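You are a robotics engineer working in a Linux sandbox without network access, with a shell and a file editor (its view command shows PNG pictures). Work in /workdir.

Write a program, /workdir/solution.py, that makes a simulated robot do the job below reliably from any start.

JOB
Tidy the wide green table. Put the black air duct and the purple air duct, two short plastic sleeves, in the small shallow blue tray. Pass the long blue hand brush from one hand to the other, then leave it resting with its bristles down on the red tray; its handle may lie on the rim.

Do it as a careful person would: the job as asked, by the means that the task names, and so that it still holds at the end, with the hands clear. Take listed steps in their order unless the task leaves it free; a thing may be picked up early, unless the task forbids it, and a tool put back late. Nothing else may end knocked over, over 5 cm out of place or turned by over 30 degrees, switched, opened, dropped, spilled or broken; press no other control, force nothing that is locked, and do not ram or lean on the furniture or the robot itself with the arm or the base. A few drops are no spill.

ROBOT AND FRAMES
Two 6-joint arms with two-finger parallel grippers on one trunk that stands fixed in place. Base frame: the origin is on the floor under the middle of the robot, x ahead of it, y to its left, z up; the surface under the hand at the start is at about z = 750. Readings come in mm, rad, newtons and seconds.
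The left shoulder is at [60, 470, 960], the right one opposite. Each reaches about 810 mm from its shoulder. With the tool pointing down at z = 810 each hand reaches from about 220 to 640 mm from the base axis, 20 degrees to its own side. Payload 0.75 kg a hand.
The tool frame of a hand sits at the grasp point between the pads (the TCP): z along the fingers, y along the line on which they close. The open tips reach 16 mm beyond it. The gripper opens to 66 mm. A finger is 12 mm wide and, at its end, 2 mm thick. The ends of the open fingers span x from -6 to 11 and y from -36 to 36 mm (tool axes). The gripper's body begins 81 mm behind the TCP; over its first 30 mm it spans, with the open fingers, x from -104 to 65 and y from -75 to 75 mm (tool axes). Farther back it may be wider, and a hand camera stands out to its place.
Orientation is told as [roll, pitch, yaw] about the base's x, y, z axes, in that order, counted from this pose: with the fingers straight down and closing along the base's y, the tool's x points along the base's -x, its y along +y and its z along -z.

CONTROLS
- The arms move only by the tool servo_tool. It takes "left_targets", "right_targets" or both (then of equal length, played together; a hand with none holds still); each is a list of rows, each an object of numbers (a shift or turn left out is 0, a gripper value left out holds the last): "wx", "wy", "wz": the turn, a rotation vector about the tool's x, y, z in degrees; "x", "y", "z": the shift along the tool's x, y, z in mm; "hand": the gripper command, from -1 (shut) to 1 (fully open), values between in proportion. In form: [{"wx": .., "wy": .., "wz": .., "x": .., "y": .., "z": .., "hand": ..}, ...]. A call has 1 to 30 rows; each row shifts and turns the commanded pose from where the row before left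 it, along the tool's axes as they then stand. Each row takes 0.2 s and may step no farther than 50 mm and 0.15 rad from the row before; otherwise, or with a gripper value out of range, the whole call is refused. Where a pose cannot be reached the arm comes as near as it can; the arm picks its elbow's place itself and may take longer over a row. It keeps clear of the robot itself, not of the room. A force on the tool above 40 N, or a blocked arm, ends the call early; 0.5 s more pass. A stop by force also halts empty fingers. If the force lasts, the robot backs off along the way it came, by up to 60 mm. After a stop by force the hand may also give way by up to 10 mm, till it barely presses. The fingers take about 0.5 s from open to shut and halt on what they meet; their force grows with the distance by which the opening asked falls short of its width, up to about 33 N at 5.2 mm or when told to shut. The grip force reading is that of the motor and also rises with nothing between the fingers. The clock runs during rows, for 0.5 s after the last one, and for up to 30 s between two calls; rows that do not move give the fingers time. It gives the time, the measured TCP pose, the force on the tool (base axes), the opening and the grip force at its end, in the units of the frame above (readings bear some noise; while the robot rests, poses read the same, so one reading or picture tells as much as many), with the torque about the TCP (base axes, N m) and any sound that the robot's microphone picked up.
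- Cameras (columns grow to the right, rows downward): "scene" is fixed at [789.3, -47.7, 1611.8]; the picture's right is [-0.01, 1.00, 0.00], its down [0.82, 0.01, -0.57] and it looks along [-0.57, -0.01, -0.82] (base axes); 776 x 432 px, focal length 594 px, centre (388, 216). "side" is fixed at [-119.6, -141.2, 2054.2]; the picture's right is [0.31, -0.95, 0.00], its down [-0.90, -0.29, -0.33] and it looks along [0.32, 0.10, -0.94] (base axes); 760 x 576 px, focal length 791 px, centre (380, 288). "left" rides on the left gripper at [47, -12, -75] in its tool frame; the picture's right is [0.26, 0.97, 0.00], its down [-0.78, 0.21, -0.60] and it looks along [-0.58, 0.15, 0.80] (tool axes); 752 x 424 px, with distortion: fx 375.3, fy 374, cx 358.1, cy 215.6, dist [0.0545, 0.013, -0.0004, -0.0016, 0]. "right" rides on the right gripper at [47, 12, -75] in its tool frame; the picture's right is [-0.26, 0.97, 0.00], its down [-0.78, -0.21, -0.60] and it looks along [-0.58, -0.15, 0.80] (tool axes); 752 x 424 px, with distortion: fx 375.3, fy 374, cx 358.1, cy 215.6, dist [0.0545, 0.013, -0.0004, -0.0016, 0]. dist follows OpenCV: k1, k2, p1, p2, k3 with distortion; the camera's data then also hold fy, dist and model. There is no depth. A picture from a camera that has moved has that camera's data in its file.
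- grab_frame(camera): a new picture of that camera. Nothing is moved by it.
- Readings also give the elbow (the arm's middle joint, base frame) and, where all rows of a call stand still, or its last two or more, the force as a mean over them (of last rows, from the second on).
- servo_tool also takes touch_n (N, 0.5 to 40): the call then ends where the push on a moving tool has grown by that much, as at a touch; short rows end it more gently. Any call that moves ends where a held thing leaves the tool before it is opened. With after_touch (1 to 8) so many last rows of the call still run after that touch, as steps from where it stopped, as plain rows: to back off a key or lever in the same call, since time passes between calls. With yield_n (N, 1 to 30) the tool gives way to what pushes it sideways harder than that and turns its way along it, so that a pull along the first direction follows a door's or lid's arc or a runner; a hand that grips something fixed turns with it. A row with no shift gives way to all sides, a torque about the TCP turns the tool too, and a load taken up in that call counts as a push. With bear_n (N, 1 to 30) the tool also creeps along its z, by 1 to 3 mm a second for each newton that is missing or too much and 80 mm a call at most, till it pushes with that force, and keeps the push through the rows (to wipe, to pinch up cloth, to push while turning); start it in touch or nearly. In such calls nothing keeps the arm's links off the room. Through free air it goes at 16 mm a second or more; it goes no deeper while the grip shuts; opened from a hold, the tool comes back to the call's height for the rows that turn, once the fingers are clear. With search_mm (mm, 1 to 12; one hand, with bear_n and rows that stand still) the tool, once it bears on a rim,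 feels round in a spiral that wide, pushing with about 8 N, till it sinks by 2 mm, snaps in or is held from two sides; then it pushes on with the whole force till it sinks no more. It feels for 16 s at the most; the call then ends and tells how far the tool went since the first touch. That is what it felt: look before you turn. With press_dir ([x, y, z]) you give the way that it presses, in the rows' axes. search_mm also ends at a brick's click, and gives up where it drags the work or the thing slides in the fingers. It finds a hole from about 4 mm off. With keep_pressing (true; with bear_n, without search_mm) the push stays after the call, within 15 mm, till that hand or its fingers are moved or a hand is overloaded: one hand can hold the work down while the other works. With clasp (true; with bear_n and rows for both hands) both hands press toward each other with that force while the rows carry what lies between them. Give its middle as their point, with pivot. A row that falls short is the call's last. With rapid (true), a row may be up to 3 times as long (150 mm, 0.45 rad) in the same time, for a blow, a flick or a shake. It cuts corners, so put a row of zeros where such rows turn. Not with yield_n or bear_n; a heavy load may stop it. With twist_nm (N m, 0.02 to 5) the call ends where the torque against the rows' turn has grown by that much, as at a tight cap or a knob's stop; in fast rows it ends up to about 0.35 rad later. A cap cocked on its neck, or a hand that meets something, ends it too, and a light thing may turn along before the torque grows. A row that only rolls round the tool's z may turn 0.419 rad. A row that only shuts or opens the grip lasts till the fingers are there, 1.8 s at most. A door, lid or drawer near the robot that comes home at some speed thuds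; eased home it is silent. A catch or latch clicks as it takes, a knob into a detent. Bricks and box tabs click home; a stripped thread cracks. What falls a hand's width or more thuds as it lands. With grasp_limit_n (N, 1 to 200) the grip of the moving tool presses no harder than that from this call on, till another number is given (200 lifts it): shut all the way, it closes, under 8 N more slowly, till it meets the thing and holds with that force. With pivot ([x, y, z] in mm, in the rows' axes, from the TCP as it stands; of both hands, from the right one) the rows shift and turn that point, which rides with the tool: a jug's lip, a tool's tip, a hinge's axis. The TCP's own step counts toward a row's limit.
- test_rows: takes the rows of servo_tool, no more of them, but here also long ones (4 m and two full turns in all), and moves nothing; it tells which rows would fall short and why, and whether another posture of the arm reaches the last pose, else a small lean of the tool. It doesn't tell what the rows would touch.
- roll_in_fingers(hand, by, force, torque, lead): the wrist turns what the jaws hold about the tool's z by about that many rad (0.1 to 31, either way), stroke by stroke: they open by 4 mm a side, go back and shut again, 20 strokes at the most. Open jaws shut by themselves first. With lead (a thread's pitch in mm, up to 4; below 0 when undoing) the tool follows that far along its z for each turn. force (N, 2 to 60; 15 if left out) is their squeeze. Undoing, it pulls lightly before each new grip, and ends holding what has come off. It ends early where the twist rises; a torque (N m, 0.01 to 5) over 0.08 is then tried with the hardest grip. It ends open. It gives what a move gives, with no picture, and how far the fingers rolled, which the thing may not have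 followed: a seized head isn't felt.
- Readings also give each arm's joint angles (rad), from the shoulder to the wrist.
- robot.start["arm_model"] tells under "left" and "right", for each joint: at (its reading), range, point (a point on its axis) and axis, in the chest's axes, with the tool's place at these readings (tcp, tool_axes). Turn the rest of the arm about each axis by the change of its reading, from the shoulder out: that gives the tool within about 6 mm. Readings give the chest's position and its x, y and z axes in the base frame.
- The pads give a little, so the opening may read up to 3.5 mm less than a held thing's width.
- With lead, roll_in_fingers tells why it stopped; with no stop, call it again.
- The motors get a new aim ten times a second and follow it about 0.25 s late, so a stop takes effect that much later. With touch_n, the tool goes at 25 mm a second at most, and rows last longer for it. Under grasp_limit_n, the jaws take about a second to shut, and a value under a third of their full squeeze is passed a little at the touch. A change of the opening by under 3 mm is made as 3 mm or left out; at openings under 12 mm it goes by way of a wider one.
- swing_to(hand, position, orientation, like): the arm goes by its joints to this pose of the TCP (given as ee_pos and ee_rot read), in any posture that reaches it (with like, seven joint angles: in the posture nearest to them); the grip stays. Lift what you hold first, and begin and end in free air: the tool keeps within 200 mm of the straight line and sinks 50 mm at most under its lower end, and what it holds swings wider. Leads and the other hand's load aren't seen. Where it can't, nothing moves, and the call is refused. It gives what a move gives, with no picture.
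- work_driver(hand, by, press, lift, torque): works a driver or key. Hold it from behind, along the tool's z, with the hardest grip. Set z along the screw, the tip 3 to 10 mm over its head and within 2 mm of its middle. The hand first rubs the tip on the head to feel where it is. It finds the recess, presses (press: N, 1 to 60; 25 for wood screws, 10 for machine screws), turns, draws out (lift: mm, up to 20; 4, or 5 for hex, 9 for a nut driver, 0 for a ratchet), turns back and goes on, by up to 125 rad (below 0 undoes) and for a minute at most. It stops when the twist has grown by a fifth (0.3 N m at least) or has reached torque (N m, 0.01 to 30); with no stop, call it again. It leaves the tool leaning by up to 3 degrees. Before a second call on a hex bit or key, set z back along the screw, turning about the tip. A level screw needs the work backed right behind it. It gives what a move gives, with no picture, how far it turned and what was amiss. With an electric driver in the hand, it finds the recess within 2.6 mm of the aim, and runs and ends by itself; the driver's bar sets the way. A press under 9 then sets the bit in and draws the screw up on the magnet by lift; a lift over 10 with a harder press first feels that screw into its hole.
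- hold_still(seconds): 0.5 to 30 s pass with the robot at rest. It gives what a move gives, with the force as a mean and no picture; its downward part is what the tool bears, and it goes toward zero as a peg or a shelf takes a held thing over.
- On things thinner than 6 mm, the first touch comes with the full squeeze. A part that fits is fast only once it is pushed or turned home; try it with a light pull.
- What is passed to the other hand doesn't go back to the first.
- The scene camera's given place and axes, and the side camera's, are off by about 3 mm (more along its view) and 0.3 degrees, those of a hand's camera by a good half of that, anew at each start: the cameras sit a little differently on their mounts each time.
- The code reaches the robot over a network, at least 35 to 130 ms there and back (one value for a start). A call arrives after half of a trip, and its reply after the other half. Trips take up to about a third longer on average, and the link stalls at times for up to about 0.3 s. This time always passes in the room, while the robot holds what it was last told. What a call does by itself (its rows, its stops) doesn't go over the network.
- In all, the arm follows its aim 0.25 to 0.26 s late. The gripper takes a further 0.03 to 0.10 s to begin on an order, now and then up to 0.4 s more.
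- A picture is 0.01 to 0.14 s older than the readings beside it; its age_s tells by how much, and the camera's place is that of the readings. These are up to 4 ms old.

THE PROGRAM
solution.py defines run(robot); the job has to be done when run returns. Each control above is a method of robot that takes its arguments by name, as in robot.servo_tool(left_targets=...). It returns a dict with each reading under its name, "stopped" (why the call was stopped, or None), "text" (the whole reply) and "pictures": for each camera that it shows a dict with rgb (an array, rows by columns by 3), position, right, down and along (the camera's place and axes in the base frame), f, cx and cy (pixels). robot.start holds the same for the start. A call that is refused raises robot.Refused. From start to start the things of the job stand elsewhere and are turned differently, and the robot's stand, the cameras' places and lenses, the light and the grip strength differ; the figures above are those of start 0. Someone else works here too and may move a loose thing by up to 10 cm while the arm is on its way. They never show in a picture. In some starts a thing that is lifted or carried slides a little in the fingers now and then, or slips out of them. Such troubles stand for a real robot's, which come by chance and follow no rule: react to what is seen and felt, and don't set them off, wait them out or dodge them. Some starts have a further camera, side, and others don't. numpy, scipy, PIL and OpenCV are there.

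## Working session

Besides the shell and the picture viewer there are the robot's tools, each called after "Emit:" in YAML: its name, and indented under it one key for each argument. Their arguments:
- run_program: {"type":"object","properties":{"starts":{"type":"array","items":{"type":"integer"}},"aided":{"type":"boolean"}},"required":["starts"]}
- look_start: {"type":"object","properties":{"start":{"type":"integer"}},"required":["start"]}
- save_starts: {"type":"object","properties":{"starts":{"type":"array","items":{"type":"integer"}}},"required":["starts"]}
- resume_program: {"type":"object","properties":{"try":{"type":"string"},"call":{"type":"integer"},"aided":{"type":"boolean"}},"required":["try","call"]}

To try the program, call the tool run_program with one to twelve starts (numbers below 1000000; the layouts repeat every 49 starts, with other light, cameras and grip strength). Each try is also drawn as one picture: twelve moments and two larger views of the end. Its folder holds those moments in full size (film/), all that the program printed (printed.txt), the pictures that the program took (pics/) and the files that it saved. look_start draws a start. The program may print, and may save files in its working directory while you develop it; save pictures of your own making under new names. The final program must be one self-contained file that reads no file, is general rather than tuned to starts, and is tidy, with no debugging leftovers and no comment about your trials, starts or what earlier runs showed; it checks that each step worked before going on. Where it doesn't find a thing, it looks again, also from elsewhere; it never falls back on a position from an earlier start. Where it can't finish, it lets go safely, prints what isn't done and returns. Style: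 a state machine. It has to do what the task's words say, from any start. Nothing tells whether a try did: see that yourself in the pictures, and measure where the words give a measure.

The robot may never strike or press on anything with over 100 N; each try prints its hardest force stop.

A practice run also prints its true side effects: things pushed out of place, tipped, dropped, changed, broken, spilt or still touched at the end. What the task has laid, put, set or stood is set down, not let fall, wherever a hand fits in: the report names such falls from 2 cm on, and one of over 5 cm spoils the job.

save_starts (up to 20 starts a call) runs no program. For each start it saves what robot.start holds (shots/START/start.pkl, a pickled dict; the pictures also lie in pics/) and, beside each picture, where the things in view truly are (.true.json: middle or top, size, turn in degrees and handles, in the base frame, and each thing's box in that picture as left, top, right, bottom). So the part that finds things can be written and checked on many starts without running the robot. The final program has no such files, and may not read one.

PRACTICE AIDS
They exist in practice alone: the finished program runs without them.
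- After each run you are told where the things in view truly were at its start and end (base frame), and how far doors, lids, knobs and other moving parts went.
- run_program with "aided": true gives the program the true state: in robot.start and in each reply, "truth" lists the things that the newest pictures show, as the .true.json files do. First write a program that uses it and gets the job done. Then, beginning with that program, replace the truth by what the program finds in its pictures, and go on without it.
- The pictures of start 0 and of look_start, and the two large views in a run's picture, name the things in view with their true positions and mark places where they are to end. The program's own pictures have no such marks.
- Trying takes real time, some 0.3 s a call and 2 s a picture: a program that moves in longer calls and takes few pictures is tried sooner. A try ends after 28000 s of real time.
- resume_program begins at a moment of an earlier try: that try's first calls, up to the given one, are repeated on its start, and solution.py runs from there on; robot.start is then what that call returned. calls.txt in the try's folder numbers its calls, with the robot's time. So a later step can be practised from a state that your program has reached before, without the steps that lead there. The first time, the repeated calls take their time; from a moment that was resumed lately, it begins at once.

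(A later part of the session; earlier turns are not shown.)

View /workdir/dev/m1.png

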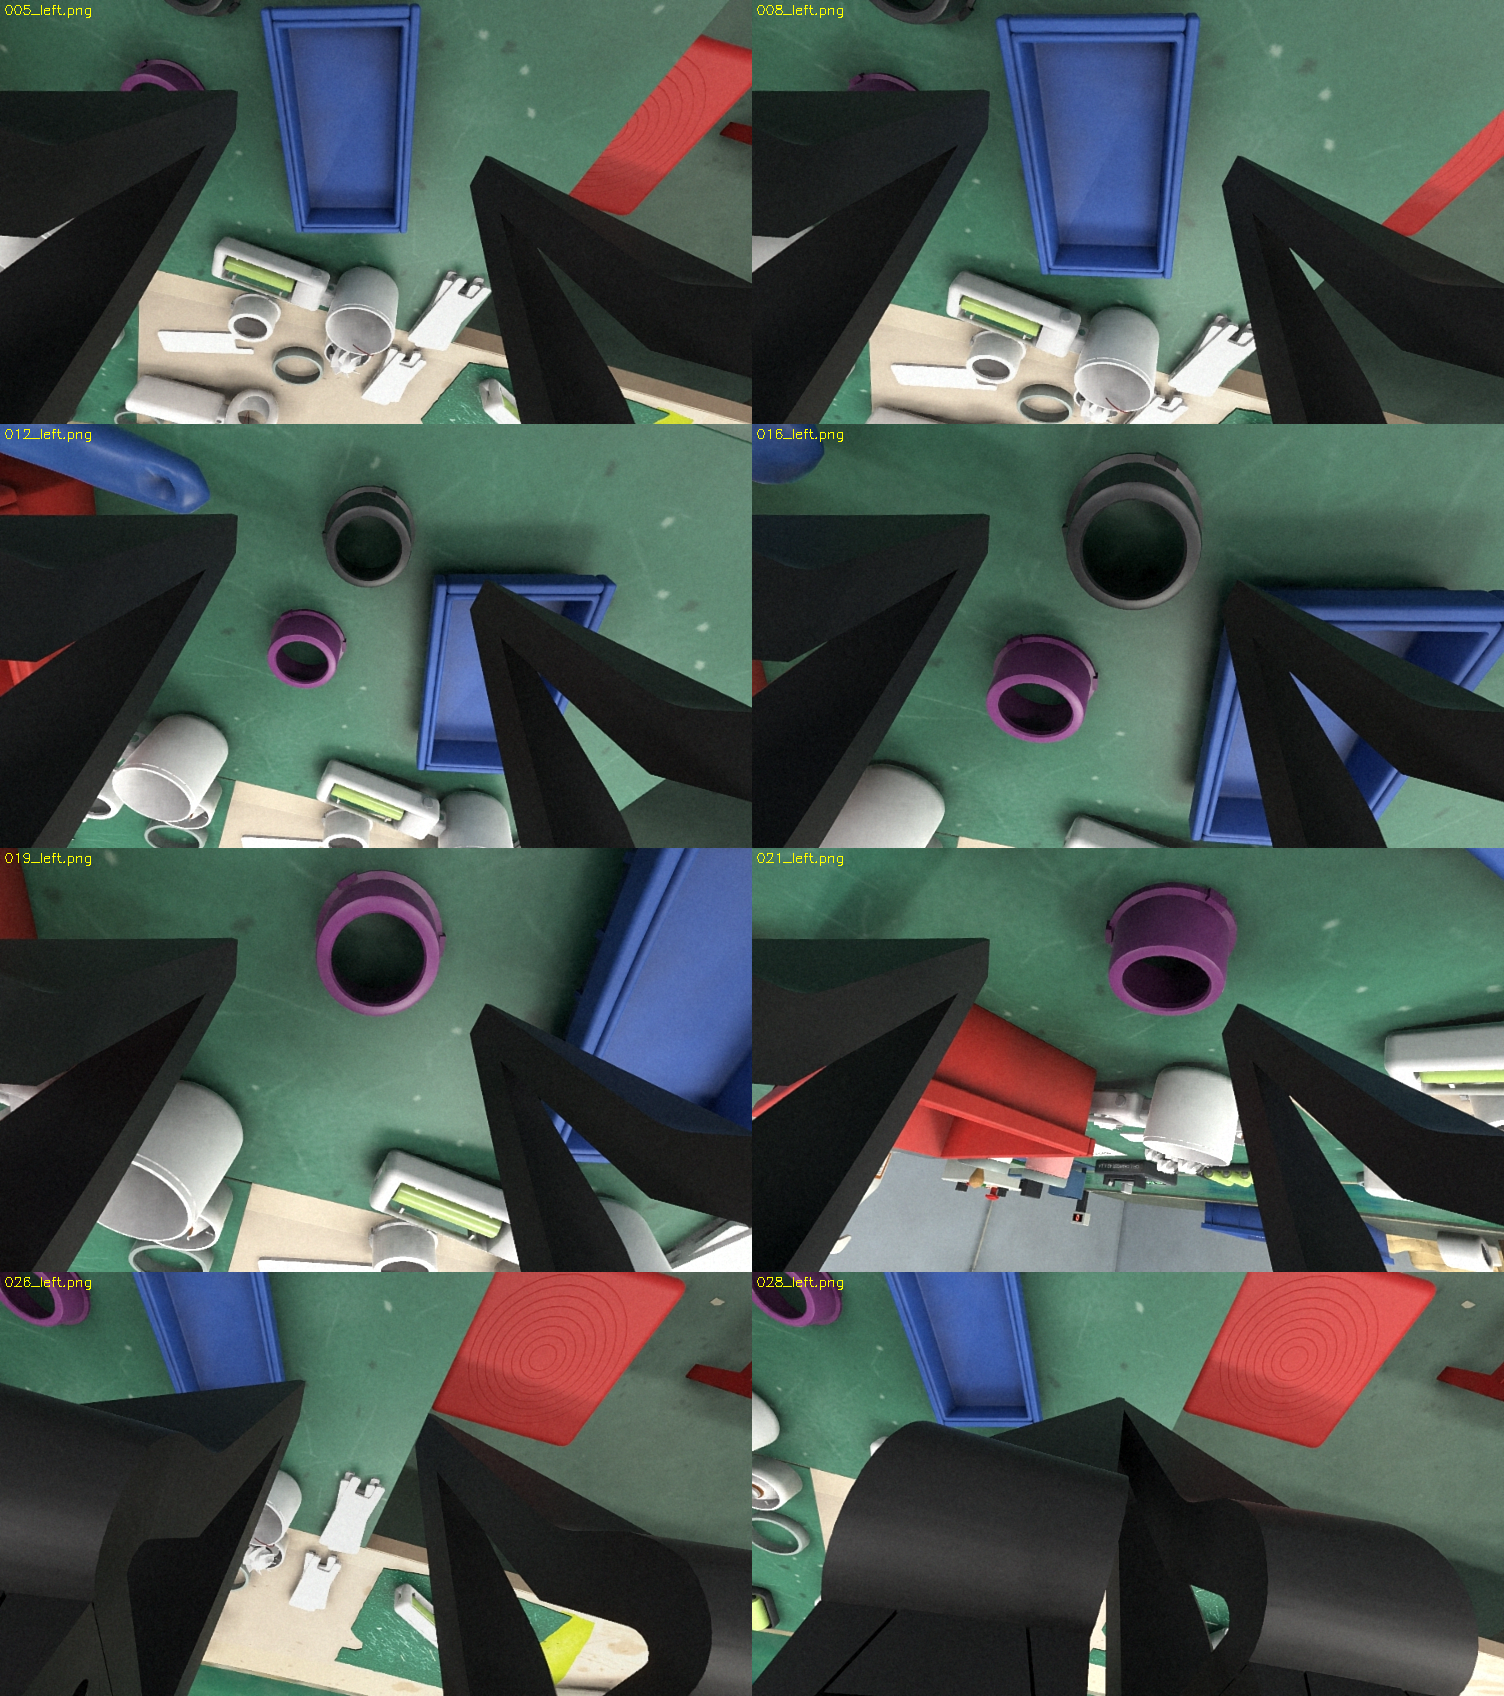

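View /workdir/dev/m2.png

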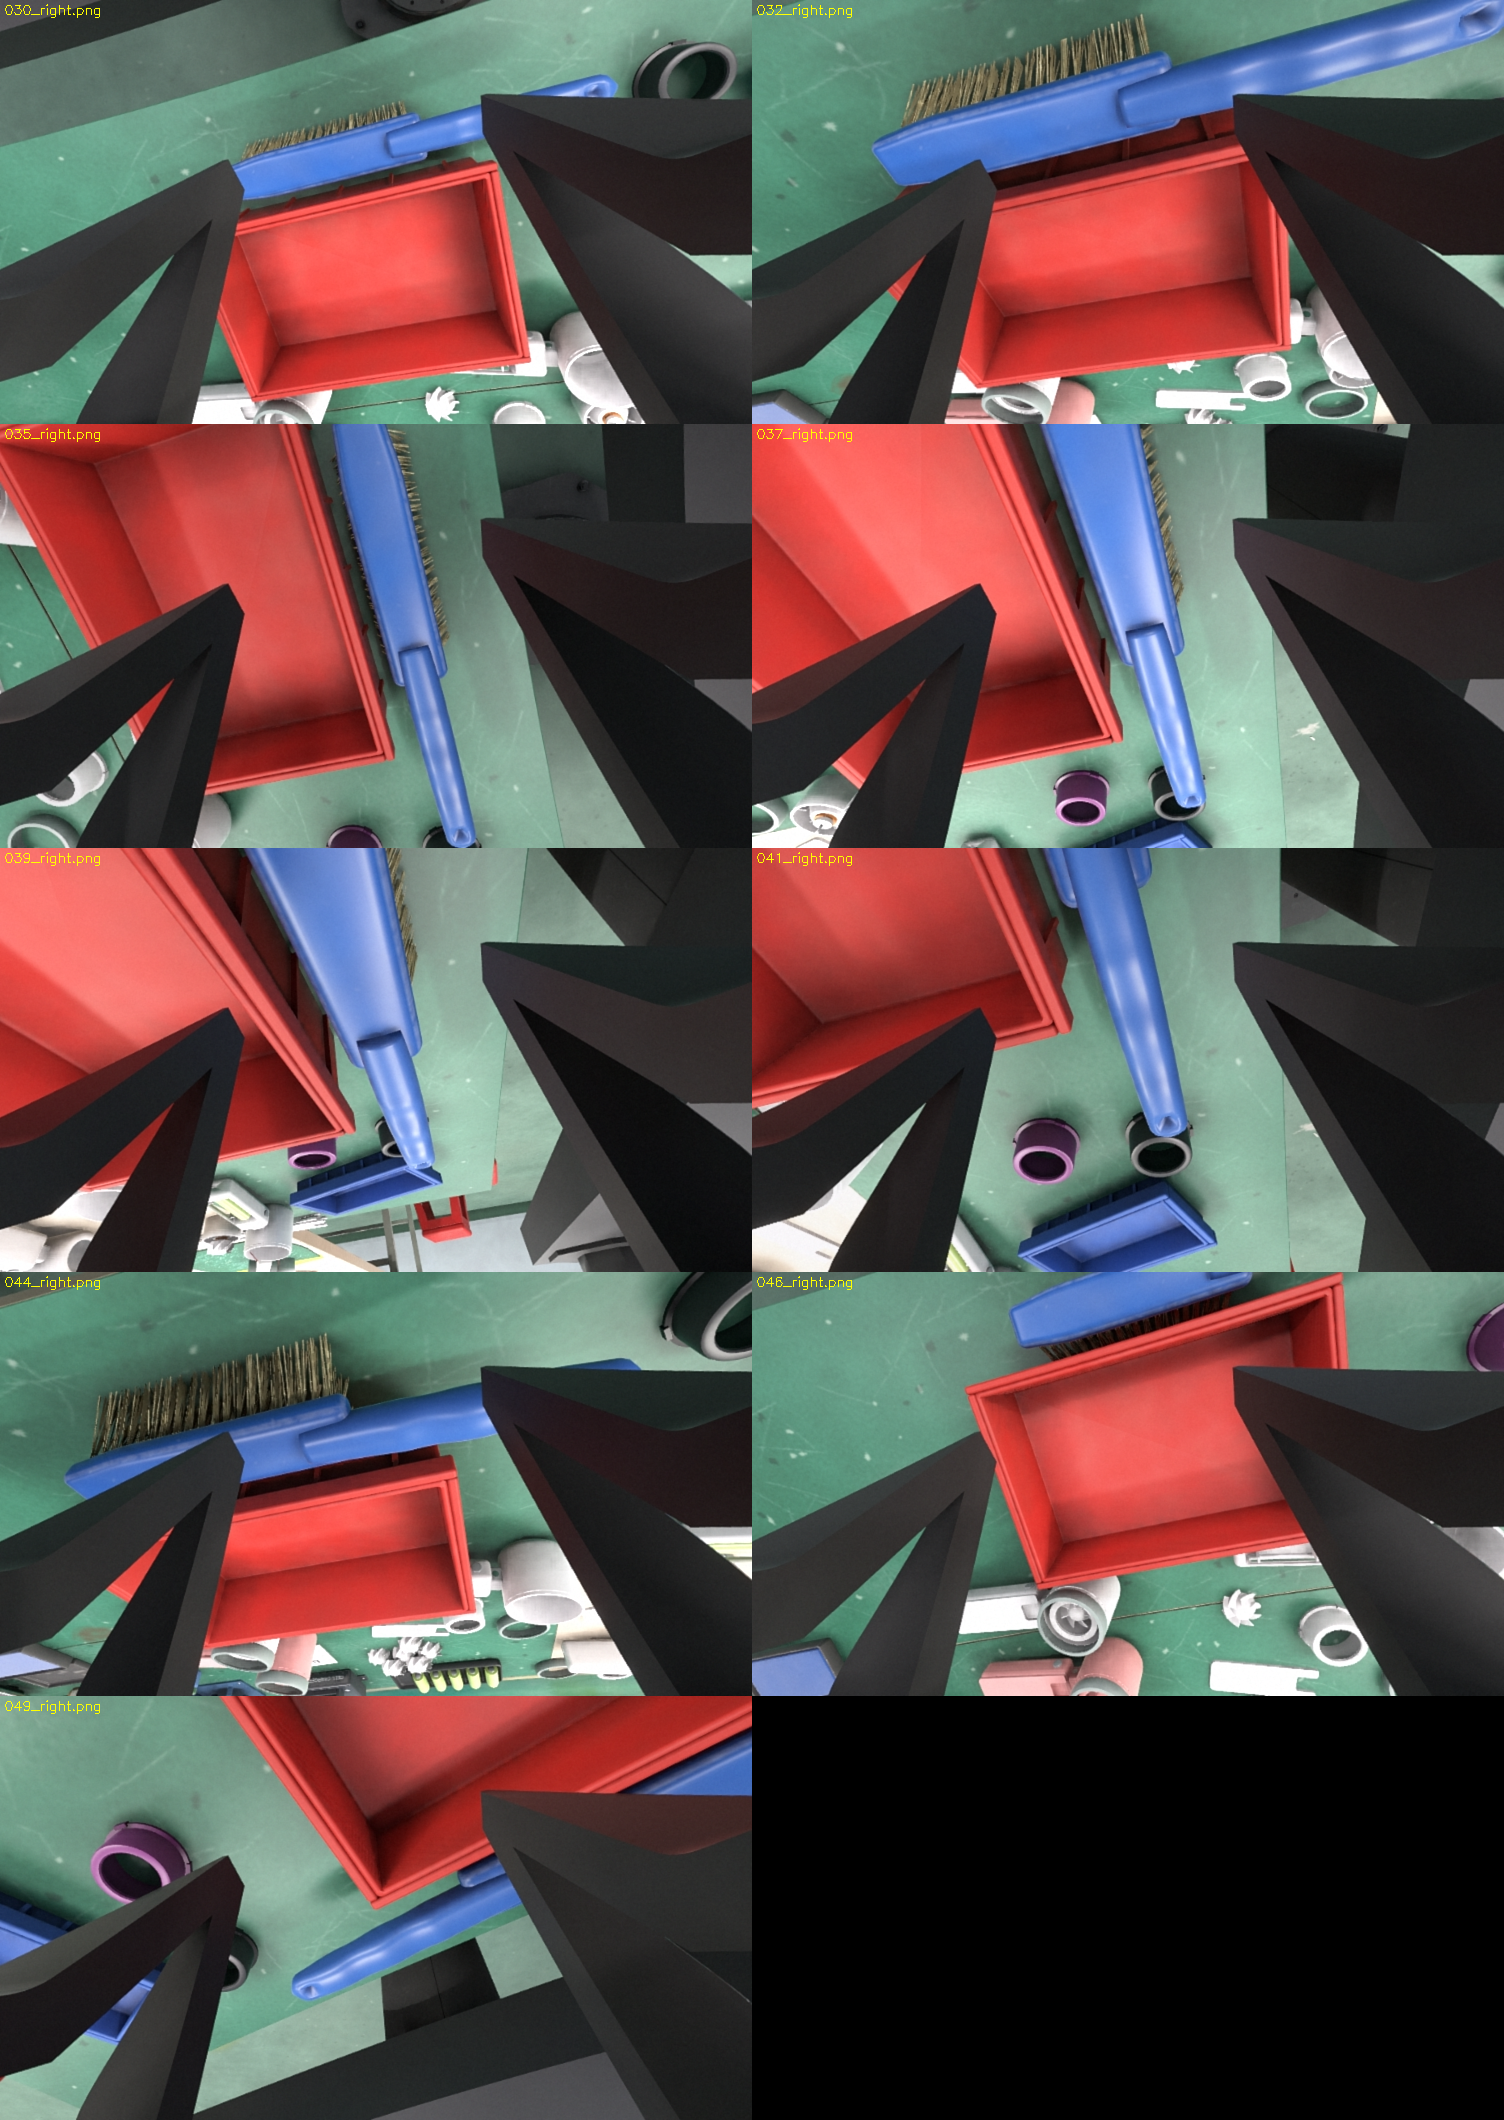

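```bash
cd /workdir; cat > dev/data.py <<'EOF'
import json, glob, pickle, numpy as np
def truth_of(s):
    th={}
    for f in glob.glob(f'/workdir/shots/{s}/pics/*.true.json'):
        for t in json.load(open(f))['things']:
            th.setdefault((t['name'],tuple(t['centre'])),t)
    out={'ducts':[]}
    for (n,c),t in th.items():
        if n=='hand brush': out['brush']=t
        elif n=='blue tray': out['blue']=t
        elif n=='red reject tray': out['red']=t
        elif n=='air duct' and t['tilt']==0 and c[0]<515: out['ducts'].append(t)
    return out
def start_of(s): return pickle.load(open(f'/workdir/shots/{s}/start.pkl','rb'))
EOF
cat > dev/colstat.py <<'EOF'
import sys; sys.path.insert(0,'dev')
from data import *
import cv2
def proj(p,X):
    q=(np.asarray(X,float)-p['position'])@np.array([p['right'],p['down'],p['along']]).T
    return np.c_[p['f']*q[:,0]/q[:,2]+p['cx'],p['f']*q[:,1]/q[:,2]+p['cy']]
rows=[]
for s in range(49):
    st=start_of(s); t=truth_of(s)
    for cam in('scene','side'):
        p=st['pictures'][cam]; im=p['rgb']
        def col(X):
            uv=np.round(proj(p,X)).astype(int); ok=(uv[:,0]>=0)&(uv[:,0]<im.shape[1])&(uv[:,1]>=0)&(uv[:,1]<im.shape[0])
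            return np.median(im[uv[ok,1],uv[ok,0]],0).astype(int) if ok.any() else None
        g=np.array([[x,y,0] for x in range(-20,21,5) for y in range(-20,21,5)])
        a=np.linspace(0,6.28,24)
        ring=np.c_[18.5*np.cos(a),18.5*np.sin(a),0*a+13]; out=np.c_[45*np.cos(a),45*np.sin(a),0*a-13]
        if cam=='scene' and s%2==0: print(s,cam,np.round(p['position']),round(p['f']),'blue',col(g+t['blue']['centre']),'red',col(g+t['red']['centre']),'ducts',[list(map(int,col(ring+d['centre']))) for d in t['ducts']],'table',col(out+t['ducts'][0]['centre']))
EOF
python3 dev/colstat.py; cd runs/004_start0/pics; python3 - <<'EOF'
import cv2,numpy as np
a=cv2.imread('016_left.png')[10:200,290:480]; b=cv2.imread('021_left.png')[10:200,320:510]; c=cv2.imread('021_left.png')[160:350,180:370]; d=cv2.imread('041_right.png')[270:424,280:470]; d=cv2.copyMakeBorder(d,0,36,0,0,0)
m=np.vstack([np.hstack([a,b]),np.hstack([c,d])]); m=(255*(m/255.)**0.7).astype(np.uint8)
cv2.imwrite('/workdir/dev/m1.png',cv2.resize(m,None,fx=3,fy=3,interpolation=cv2.INTER_CUBIC))
EOF
```

```text
0 scene [ 789.  -48. 1612.] 594 blue [104 135 214] red [254  94  86] ducts [[71, 78, 73], [156, 101, 144]] table [105 147 122]
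2 scene [ 754.  156. 1631.] 555 blue [ 93 132 215] red [238  94  85] ducts [[45, 60, 51], [121, 62, 114]] table [ 91 141 115]
4 scene [ 830. -370. 1566.] 478 blue [ 90 123 208] red [234  92  88] ducts [[42, 56, 52], [116, 84, 123]] table [ 84 129 110]
6 scene [ 776. -314. 1612.] 456 blue [ 83 106 167] red [215  78  68] ducts [[90, 93, 88], [158, 106, 142]] table [ 96 129 105]
8 scene [ 865.  438. 1502.] 569 blue [ 93 130 220] red [253  87  79] ducts [[35, 43, 39], [110, 63, 105]] table [ 80 134 104]
10 scene [-257.  484. 1492.] 594 blue [ 82 116 187] red [206  63  54] ducts [[66, 71, 66], [121, 75, 108]] table [ 77 126  95]
12 scene [ 832.  274. 1517.] 594 blue [ 69 102 178] red [217  86  79] ducts [[76, 79, 77], [156, 101, 147]] table [ 84 129 105]
14 scene [ 675. -467. 1524.] 459 blue [ 98 122 200] red [255 110 102] ducts [[102, 109, 100], [159, 128, 155]] table [122 159 133]
16 scene [ 618. -704. 1374.] 486 blue [ 96 117 182] red [235  85  76] ducts [[66, 69, 66], [124, 81, 111]] table [ 97 122 101]
18 scene [ 931. -139. 1476.] 594 blue [104 149 231] red [253 107  93] ducts [[64, 68, 65], [189, 114, 172]] table [ 98 149 121]
20 scene [ 785.  -18. 1631.] 594 blue [ 75 105 175] red [221  85  77] ducts [[69, 73, 71], [129, 74, 115]] table [ 95 136 114]
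22 scene [ 763.  418. 1388.] 537 blue [ 98 137 223] red [255 123 113] ducts [[94, 97, 94], [197, 125, 180]] table [101 157 134]
24 scene [-186.  411. 1640.] 594 blue [ 91 138 242] red [255 112 109] ducts [[41, 67, 58], [108, 60, 118]] table [ 91 156 135]
26 scene [ 777. -340. 1549.] 481 blue [ 82 115 195] red [247 100  89] ducts [[82, 84, 82], [148, 102, 138]] table [102 145 118]
28 scene [ 987. -269. 1415.] 566 blue [ 81 105 169] red [213  75  65] ducts [[67, 77, 68], [145, 86, 127]] table [ 80 116  91]
30 scene [ 903. -344. 1486.] 504 blue [ 94 120 190] red [192  73  68] ducts [[91, 93, 90], [149, 111, 143]] table [ 93 123 105]
32 scene [ 794. -805. 1708.] 594 blue [ 84 113 185] red [247  98  89] ducts [[98, 102, 100], [167, 129, 161]] table [ 92 140 113]
34 scene [ 641.  481. 1535.] 544 blue [115 161 255] red [255 140 141] ducts [[114, 120, 128], [216, 143, 223]] table [125 189 168]
36 scene [ 875. -294. 1470.] 563 blue [107 145 239] red [255 107  95] ducts [[84, 98, 88], [190, 131, 178]] table [106 157 125]
38 scene [ 871.  348. 1376.] 586 blue [103 144 239] red [255 133 130] ducts [[40, 47, 50], [122, 62, 126]] table [ 98 160 139]
40 scene [ 782. -436. 1384.] 551 blue [ 93 116 183] red [213  84  76] ducts [[31, 50, 39], [55, 63, 59]] table [ 81 118  97]
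42 scene [1068.  346. 1737.] 594 blue [ 90 122 209] red [241  95  88] ducts [[40, 51, 45], [102, 57, 103]] table [ 86 131 106]
44 scene [1013.   -2. 1361.] 594 blue [ 73  98 168] red [221  71  61] ducts [[63, 69, 60], [118, 85, 112]] table [ 72 114  86]
46 scene [ 838.  312. 1569.] 594 blue [100 143 232] red [255 138 123] ducts [[86, 94, 84], [179, 111, 163]] table [115 171 134]
48 scene [ 891.   20. 1624.] 594 blue [150 179 250] red [246 100  92] ducts [[83, 85, 84], [118, 105, 125]] table [116 167 140]
```

View /workdir/dev/m1.png

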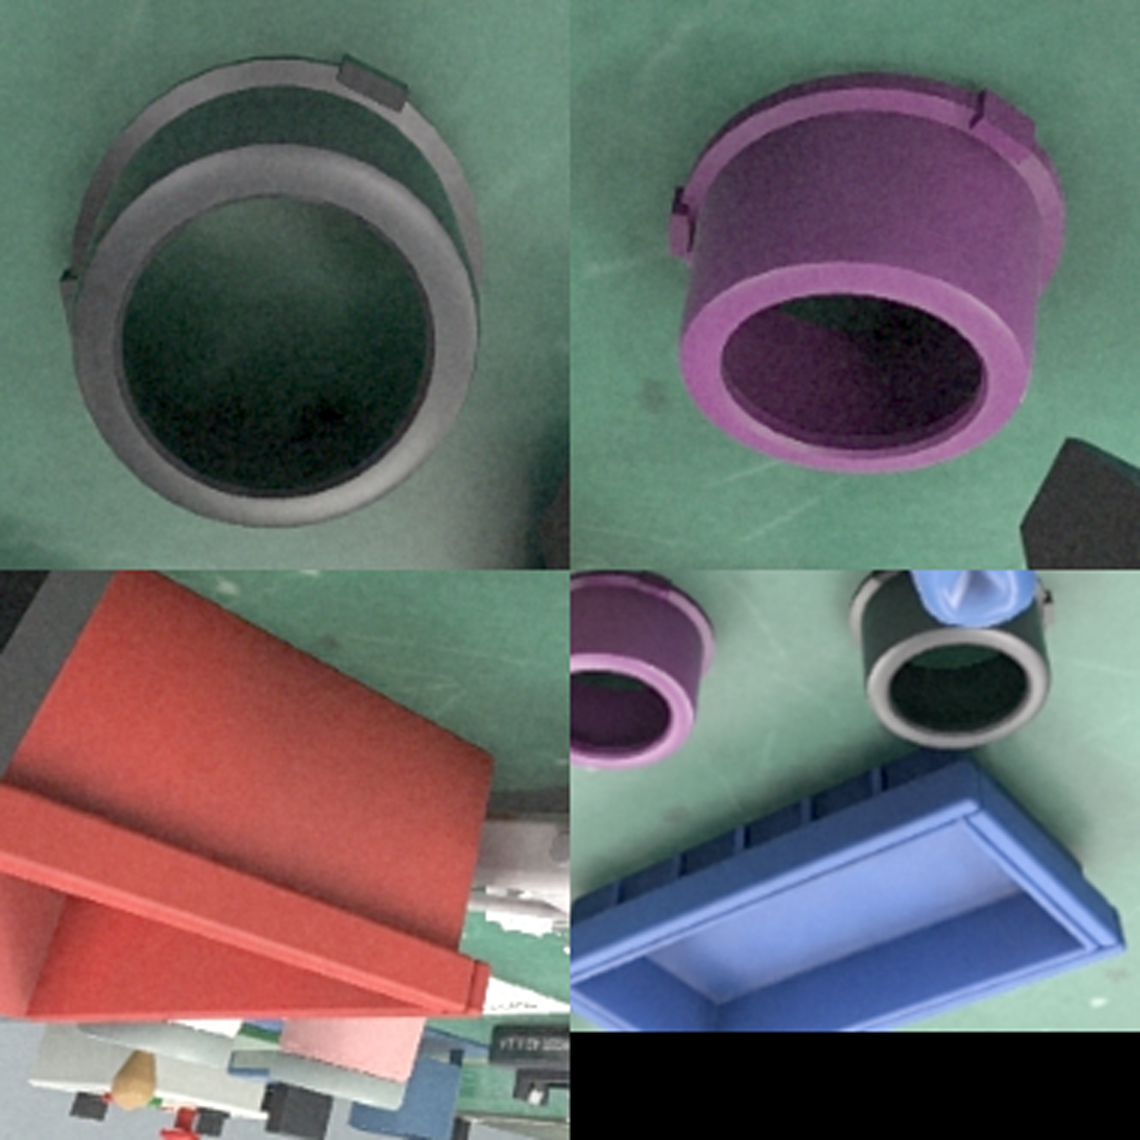

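```bash
cd /workdir; mkdir -p src; cat > src/10_geometry.py <<'EOF'
# ------------------------------------------------------------------ geometry
# A pose is a 4 x 4 matrix; lengths are in mm and angles in rad.

UP = np.array([0.0, 0.0, 1.0])
TOOL_DOWN = np.diag([-1.0, 1.0, -1.0])


def pose(place=(0, 0, 0), axes=None):
    T = np.eye(4)
    T[:3, 3] = place
    if axes is not None:
        T[:3, :3] = axes
    return T


def inverse(T):
    return pose(-T[:3, :3].T @ T[:3, 3], T[:3, :3].T)


def carry(T, points):
    return np.asarray(points, float) @ T[:3, :3].T + T[:3, 3]


def turn(vector):
    return Rotation.from_rotvec(vector).as_matrix()


def turn_of(axes):
    return Rotation.from_matrix(axes[:3, :3]).as_rotvec()


def shifted(T, by):
    return pose(T[:3, 3] + np.asarray(by, float), T[:3, :3])


def nudged(T, step):
    """T, shifted by step[:3] and turned about its own origin by step[3:] (base axes)."""
    return pose(T[:3, 3] + step[:3], turn(step[3:]) @ T[:3, :3])


def step_between(A, B):
    """The step that nudges A onto B."""
    return np.r_[B[:3, 3] - A[:3, 3], turn_of(B[:3, :3] @ A[:3, :3].T)]


def unit(v):
    v = np.asarray(v, float)
    return v / (np.linalg.norm(v, axis=-1, keepdims=True) + 1e-12)


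def heading(yaw):
    return np.array([math.cos(yaw), math.sin(yaw), 0.0])


def yaw_of(T):
    return math.atan2(T[1, 0], T[0, 0])


def wrap(angle, period=2 * math.pi):
    return (angle + period / 2) % period - period / 2


def standing(x, y, yaw=0.0, z=TABLE_Z):
    return pose((x, y, z), turn(UP * yaw))


def tool_axes(yaw, lean=0.0):
    """Fingers down, closing square to the heading yaw, their tips leaning toward that heading."""
    return turn(UP * yaw) @ turn((0, -lean, 0)) @ TOOL_DOWN


def box(x0, x1, y0, y1, z0, z1):
    return np.array([(x, y, z) for x in (x0, x1) for y in (y0, y1) for z in (z0, z1)], float)


def ring(radius, z, count=32):
    a = np.arange(count) * 2 * math.pi / count
    return np.c_[radius * np.cos(a), radius * np.sin(a), np.full(count, float(z))]


class Solid:
    """A convex body."""

    def __init__(self, corners):
        self.hull = ConvexHull(corners)
        self.corners = self.hull.points[self.hull.vertices]
        self.planes = np.unique(self.hull.equations.round(5), axis=0)

    def depth(self, points):
        """How far the points lie outside (at least); below zero they are inside."""
        return (points @ self.planes[:, :3].T + self.planes[:, 3]).max(axis=1)

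    def entry(self, eye, points, grow=0.0):
        """Where the rays from the eye (0) through the points (1) enter; inf where they miss."""
        start = self.planes[:, :3] @ eye + self.planes[:, 3] - grow
        rate = (points - eye) @ self.planes[:, :3].T
        rate = np.where(np.abs(rate) < 1e-9, 1e-9, rate)
        at = -start / rate
        enter = np.where(rate < 0, at, 0.0).max(axis=1)
        leave = np.where(rate > 0, at, np.inf).min(axis=1)
        return np.where(enter < leave, enter, np.inf)

    def edge_samples(self, spacing):
        """Rows of: a point on an edge, the edge's direction, the normals of its two faces."""
        rows = []
        hull = self.hull
        for face, others in enumerate(hull.neighbors):
            for k, other in enumerate(others):
                n1, n2 = hull.equations[face, :3], hull.equations[other, :3]
                if other < face or n1 @ n2 > 0.99999:
                    continue
                a, b = hull.points[np.delete(hull.simplices[face], k)]
                count = max(1, round(np.linalg.norm(b - a) / spacing))
                for t in (np.arange(count) + 0.5) / count:
                    rows.append((a + t * (b - a), unit(b - a), n1, n2))
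        return np.array(rows)


class Shape:
    """A thing as a union of convex bodies; the coloured ones give its outline in a picture."""

    def __init__(self, colour, coloured, plain=(), spacing=4.0):
        self.colour = colour
        self.coloured = [Solid(c) for c in coloured]
        self.solids = self.coloured + [Solid(c) for c in plain]
        self.edges = [s.edge_samples(spacing) for s in self.coloured]
        self.corners = np.vstack([s.corners for s in self.solids])

    def outline(self, eye):
        """Points of the outline seen from the eye, with its direction and outward normal there."""
        found = []
        for solid, edges in zip(self.coloured, self.edges):
            ray = edges[:, 0] - eye
            edges = edges[(ray * edges[:, 2]).sum(1) * (ray * edges[:, 3]).sum(1) < 0]
            point, along = edges[:, 0], edges[:, 1]
            normal = unit(np.cross(along, point - eye))
            normal *= np.sign((normal * (edges[:, 2] + edges[:, 3])).sum(1))[:, None]
            keep = np.abs((unit(point - eye) * along).sum(1)) < 0.97
            for other in self.solids:
                if other is not solid:
                    behind = np.inf if other in self.coloured else 0.97
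                    keep &= ~(other.entry(eye, point + normal) < behind)
            found.append(np.stack([point, along, normal], 1)[keep])
        return np.vstack(found)
EOF
cat > src/30_vision.py <<'EOF'
# ------------------------------------------------------------------ pictures

def ramp(x, low, high):
    return np.clip((x - low) / (high - low), 0.0, 1.0)


def colour_maps(rgb):
    """How surely each pixel has each colour of the job, from 0 to 1."""
    r, g, b = cv2.split(cv2.GaussianBlur(rgb, (0, 0), 0.7))
    total = r + g + b + 30
    green = (g - np.maximum(r, b)) / total
    table = green > 0.035
    light = np.median(total[table]) if table.mean() > 0.02 else 330.0
    maps = {
        "blue": ramp(np.minimum(b - g, 0.6 * (b - r)) / total, 0.04, 0.085),
        "red": ramp((r - np.maximum(g, b)) / total, 0.08, 0.17),
        "purple": ramp((np.minimum(r, b) - g) / total, 0.0, 0.05) * ramp((r - g) / total, 0.01, 0.05),
    }
    grey = ramp(np.maximum(np.abs(g - r), np.abs(g - b)) / total, 0.065, 0.035) * ramp(total / light, 1.6, 1.3)
    dark = ramp(total / light, 0.6, 0.42)
    maps["black"] = np.maximum(grey, dark) * (1 - np.maximum.reduce(list(maps.values())))
    return maps


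def sample(image, pixels):
    flat = pixels.reshape(-1, 2).astype(np.float32)
    parts = [cv2.remap(image, flat[None, i:i + 30000], None, cv2.INTER_LINEAR)[0]
             for i in range(0, len(flat), 30000)]
    return np.concatenate(parts).reshape(pixels.shape[:-1] + image.shape[2:])


class View:
    """A picture, its camera's pose, and the bodies that stand in its way."""

    def __init__(self, picture):
        self.rgb = np.asarray(picture["rgb"], np.float32)
        self.maps = colour_maps(self.rgb)
        axes = np.array([picture[k] for k in ("right", "down", "along")]).T
        self.pose = pose(picture["position"], Rotation.from_matrix(axes).as_matrix())
        self.focal = np.array([picture["f"], picture.get("fy", picture["f"])])
        self.centre = np.array([picture["cx"], picture["cy"]]) - PIXEL_MIDDLE
        self.dist = picture.get("dist", np.zeros(5))
        self.size = np.array(self.rgb.shape[1::-1])
        self.riding = []    # (solid, pose in the camera's frame, margin)
        self.standing = []  # (solid, pose in the base frame, margin)

    def pixels(self, local):
        """Where points of the camera's frame show; those behind it land far outside."""
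        z = local[..., 2]
        x, y = np.clip(np.moveaxis(local[..., :2], -1, 0) / np.maximum(z, 1e-3), -3, 3)
        k1, k2, p1, p2, k3 = self.dist
        r2 = x * x + y * y
        gain = 1 + r2 * (k1 + r2 * (k2 + r2 * k3))
        u = x * gain + 2 * p1 * x * y + p2 * (r2 + 2 * x * x)
        v = y * gain + 2 * p2 * x * y + p1 * (r2 + 2 * y * y)
        return np.where(z[..., None] > 5, np.stack([u, v], -1) * self.focal + self.centre, -1e4)

    def project(self, points):
        return self.pixels(carry(inverse(self.pose), points))

    def inside(self, pixels, border=1.0):
        return ((pixels >= border) & (pixels <= self.size - 1 - border)).all(axis=-1)

    def blocked(self, points, others=()):
        """Which points lie behind the robot or behind the other bodies."""
        hidden = np.zeros(len(points), bool)
        bodies = [(s, self.pose @ T, m) for s, T, m in self.riding] + self.standing + list(others)
        for solid, T, margin in bodies:
            back = inverse(T)
            hidden |= solid.entry(carry(back, self.pose[:3, 3]), carry(back, points), margin) < 1
        return hidden

    def outline(self, shape, T, others=()):
        """The visible outline of a shape at T: its points, their pixels and outward normals."""
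        rows = shape.outline(carry(inverse(T), self.pose[:3, 3]))
        world = carry(T, rows[:, 0])
        at = self.project(world)
        keep = self.inside(at, 4)
        keep[keep] = ~self.blocked(world[keep], others)
        rows, world, at = rows[keep], world[keep], at[keep]
        along = unit(self.project(world + 0.2 * rows[:, 1] @ T[:3, :3].T) - at)
        out = self.project(world + 0.2 * rows[:, 2] @ T[:3, :3].T) - at
        normal = np.c_[along[:, 1], -along[:, 0]]
        return rows[:, 0], at, normal * np.sign((normal * out).sum(1))[:, None]

    def edges(self, colour, at, normal, reach):
        """Seeks the colour's end along each normal: how far off it is, and how clear (0 to 1)."""
        span = 3 if reach < 8 else 5
        t = np.arange(-reach - span, reach + span + 1)
        spots = at[:, None] + t[None, :, None] * normal[:, None]
        line = sample(self.maps[colour], spots)
        total = np.cumsum(np.c_[np.zeros(len(at)), line], axis=1)
        k = np.arange(span, len(t) - span)
        drop = (total[:, k] - total[:, k - span] - total[:, k + span + 1] + total[:, k + 1]) / span
        drop *= self.inside(spots[:, k - span]) & self.inside(spots[:, k + span])
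        best = (drop * (1 - 0.3 * np.abs(t[k]) / reach)).argmax(axis=1)
        offset = t[k][best].astype(float)
        fine = np.arange(-3, 3.01, 0.5)
        mix = sample(self.rgb, at[:, None] + (offset[:, None] + fine)[..., None] * normal[:, None])
        inner, outer = mix[:, :2].mean(1), mix[:, -2:].mean(1)
        contrast = inner - outer
        share = ((mix - outer[:, None]) * contrast[:, None]).sum(2) / ((contrast ** 2).sum(1)[:, None] + 1)
        offset += np.clip(share, 0, 1).sum(1) * 0.5 - 3.25
        return offset, drop[np.arange(len(at)), best]
EOF
cat > dev/head.py <<'EOF'
import math, time, pickle, sys
import cv2
import numpy as np
from scipy.spatial import ConvexHull
from scipy.spatial.transform import Rotation
TABLE_Z=750.0
PIXEL_MIDDLE=0.5
np.set_printoptions(precision=2,suppress=True,linewidth=170)
for f in ('10_geometry','30_vision'): exec(open(f'/workdir/src/{f}.py').read())
EOF
cat > dev/finger.py <<'EOF'
exec(open('/workdir/dev/head.py').read())
L=pickle.load(open('runs/004_start0/log.pkl','rb'))
ims=[L[i]['pictures']['left']['rgb'] for i in (8,9,10)]
out=[]
for im in ims:
    m=(255*np.clip(im/110.,0,1)**0.7).astype(np.uint8)[:,:,::-1].copy()
    for x in range(0,752,50): cv2.line(m,(x,0),(x,8),(0,0,255)); cv2.putText(m,str(x),(x,18),0,0.35,(0,0,255))
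    for y in range(0,424,50): cv2.line(m,(0,y),(8,y),(0,0,255)); cv2.putText(m,str(y),(8,y+4),0,0.35,(0,0,255))
    out.append(m)
cv2.imwrite('dev/m1.png',np.vstack(out[:2]))
EOF
python3 dev/finger.py
```

```text
(no output)
```

View /workdir/dev/m1.png

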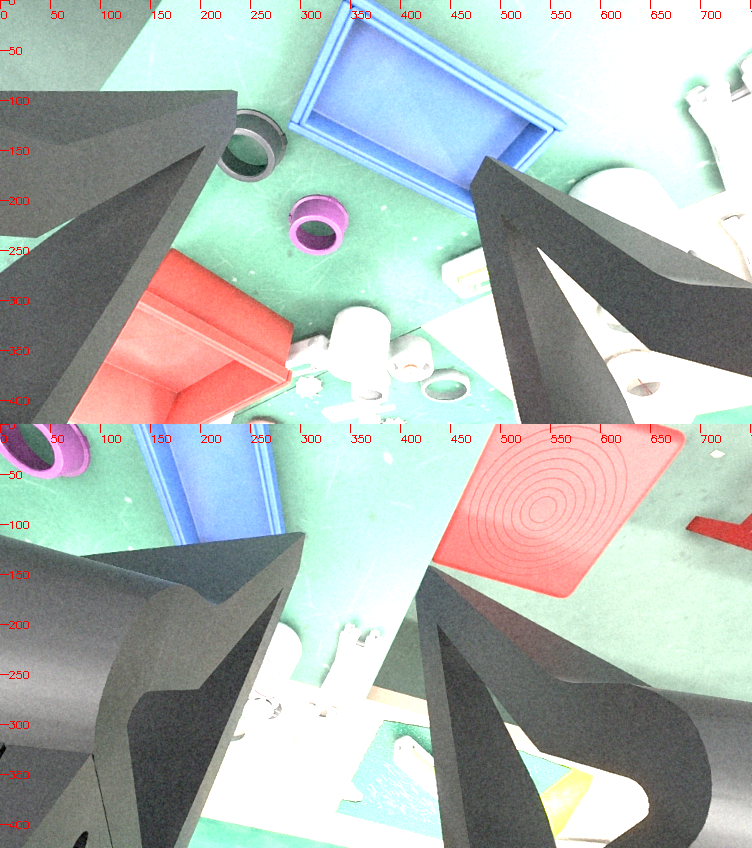

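```bash
cd /workdir; cat > dev/finger2.py <<'EOF'
exec(open('/workdir/dev/head.py').read())
s=pickle.load(open('shots/0/start.pkl','rb'))
for h in ('right','left'):
    v=View(s['pictures'][h]); T=pose(s[h+'_ee_pos'],Rotation.from_euler('xyz',s[h+'_ee_rot']).as_matrix()@TOOL_DOWN)
    C=inverse(T)@v.pose; print(C)
K=np.array([[v.focal[0],0,v.centre[0]],[0,v.focal[1],v.centre[1]],[0,0,1]])
def ray(p): return unit(C[:3,:3]@np.r_[cv2.undistortPoints(np.array([[p]],float),K,v.dist).ravel(),1])
def tri(obs,sgn):
    A=np.zeros((3,3));b=np.zeros(3)
    for w,p in obs:
        d=ray(p); o=C[:3,3]-[0,sgn*w/2,0]; M=np.eye(3)-np.outer(d,d); A+=M; b+=M@o
    return np.linalg.solve(A,b)
for n,sg,o in [('A',1,[(66.1,(487,156)),(33.1,(428,141)),(0,(369,126))]),('B',1,[(66.1,(470,187)),(33.1,(416,172))]),('k1',1,[(66.1,(690,283)),(33.1,(558,258))]),('k2',1,[(66.1,(650,350)),(33.1,(540,325))]),
   ('A',-1,[(66.1,(236,90)),(33.1,(304,109)),(0,(369,126))]),('B',-1,[(66.1,(236,128)),(33.1,(301,146))]),('k1',-1,[(66.1,(60,146)),(33.1,(215,180))]),('k2',-1,[(66.1,(36,238)),(33.1,(198,266))])]:
    print(n,sg,tri(o,sg))
def line(o1,o2,sg):
    pl=[]
    for w,a,b in (o1,o2):
        n=unit(np.cross(ray(a),ray(b))); pl.append((n,n@(C[:3,3]-[0,sg*w/2,0])))
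    for z in (16,0,-20,-40):
        print('  ',np.linalg.solve(np.array([pl[0][0],pl[1][0],[0,0,1]]),[pl[0][1],pl[1][1],z]))
print('outer +y'); line((66.1,(487,156),(752,288)),(33.1,(428,141),(640,262)),1)
print('outer -y'); line((66.1,(236,90),(0,91)),(33.1,(304,109),(85,132)),-1)
print('inner +y'); line((66.1,(470,187),(520,424)),(33.1,(416,172),(443,424)),1)
print('inner -y'); line((66.1,(236,128),(68,424)),(33.1,(301,146),(187,424)),-1)
EOF
python3 dev/finger2.py
```

```text
[[ -0.26  -0.78  -0.58  46.93]
 [  0.97  -0.21  -0.15  12.87]
 [ -0.    -0.6    0.8  -76.17]
 [  0.     0.     0.     1.  ]]
[[  0.26  -0.78  -0.58  47.26]
 [  0.97   0.2    0.15 -13.21]
 [ -0.    -0.6    0.8  -76.24]
 [  0.     0.     0.     1.  ]]
A 1 [10.01 -0.29 14.84]
B 1 [ 0.04 -0.32 14.83]
k1 1 [ 24.62  -0.25 -44.6 ]
k2 1 [ 12.06   5.15 -43.95]
A -1 [10.55 -0.32 14.22]
B -1 [ 1.36  0.57 12.98]
k1 -1 [ 19.39  -7.25 -36.38]
k2 -1 [ 11.8   -6.74 -43.64]
outer +y
   [ 9.55 -0.12 16.  ]
   [12.84  6.11  0.  ]
   [ 16.95  13.9  -20.  ]
   [ 21.06  21.68 -40.  ]
outer -y
   [11.2  3.1 16. ]
   [14.12 -5.19  0.  ]
   [ 17.76 -15.56 -20.  ]
   [ 21.39 -25.93 -40.  ]
inner +y
   [-1.2  0.5 16. ]
   [-6.79  1.84  0.  ]
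   [-13.78   3.52 -20.  ]
   [-20.77   5.19 -40.  ]
inner -y
   [ 3.28  1.11 16.  ]
   [-3.66 -0.96  0.  ]
   [-12.33  -3.54 -20.  ]
   [-21.01  -6.13 -40.  ]
```

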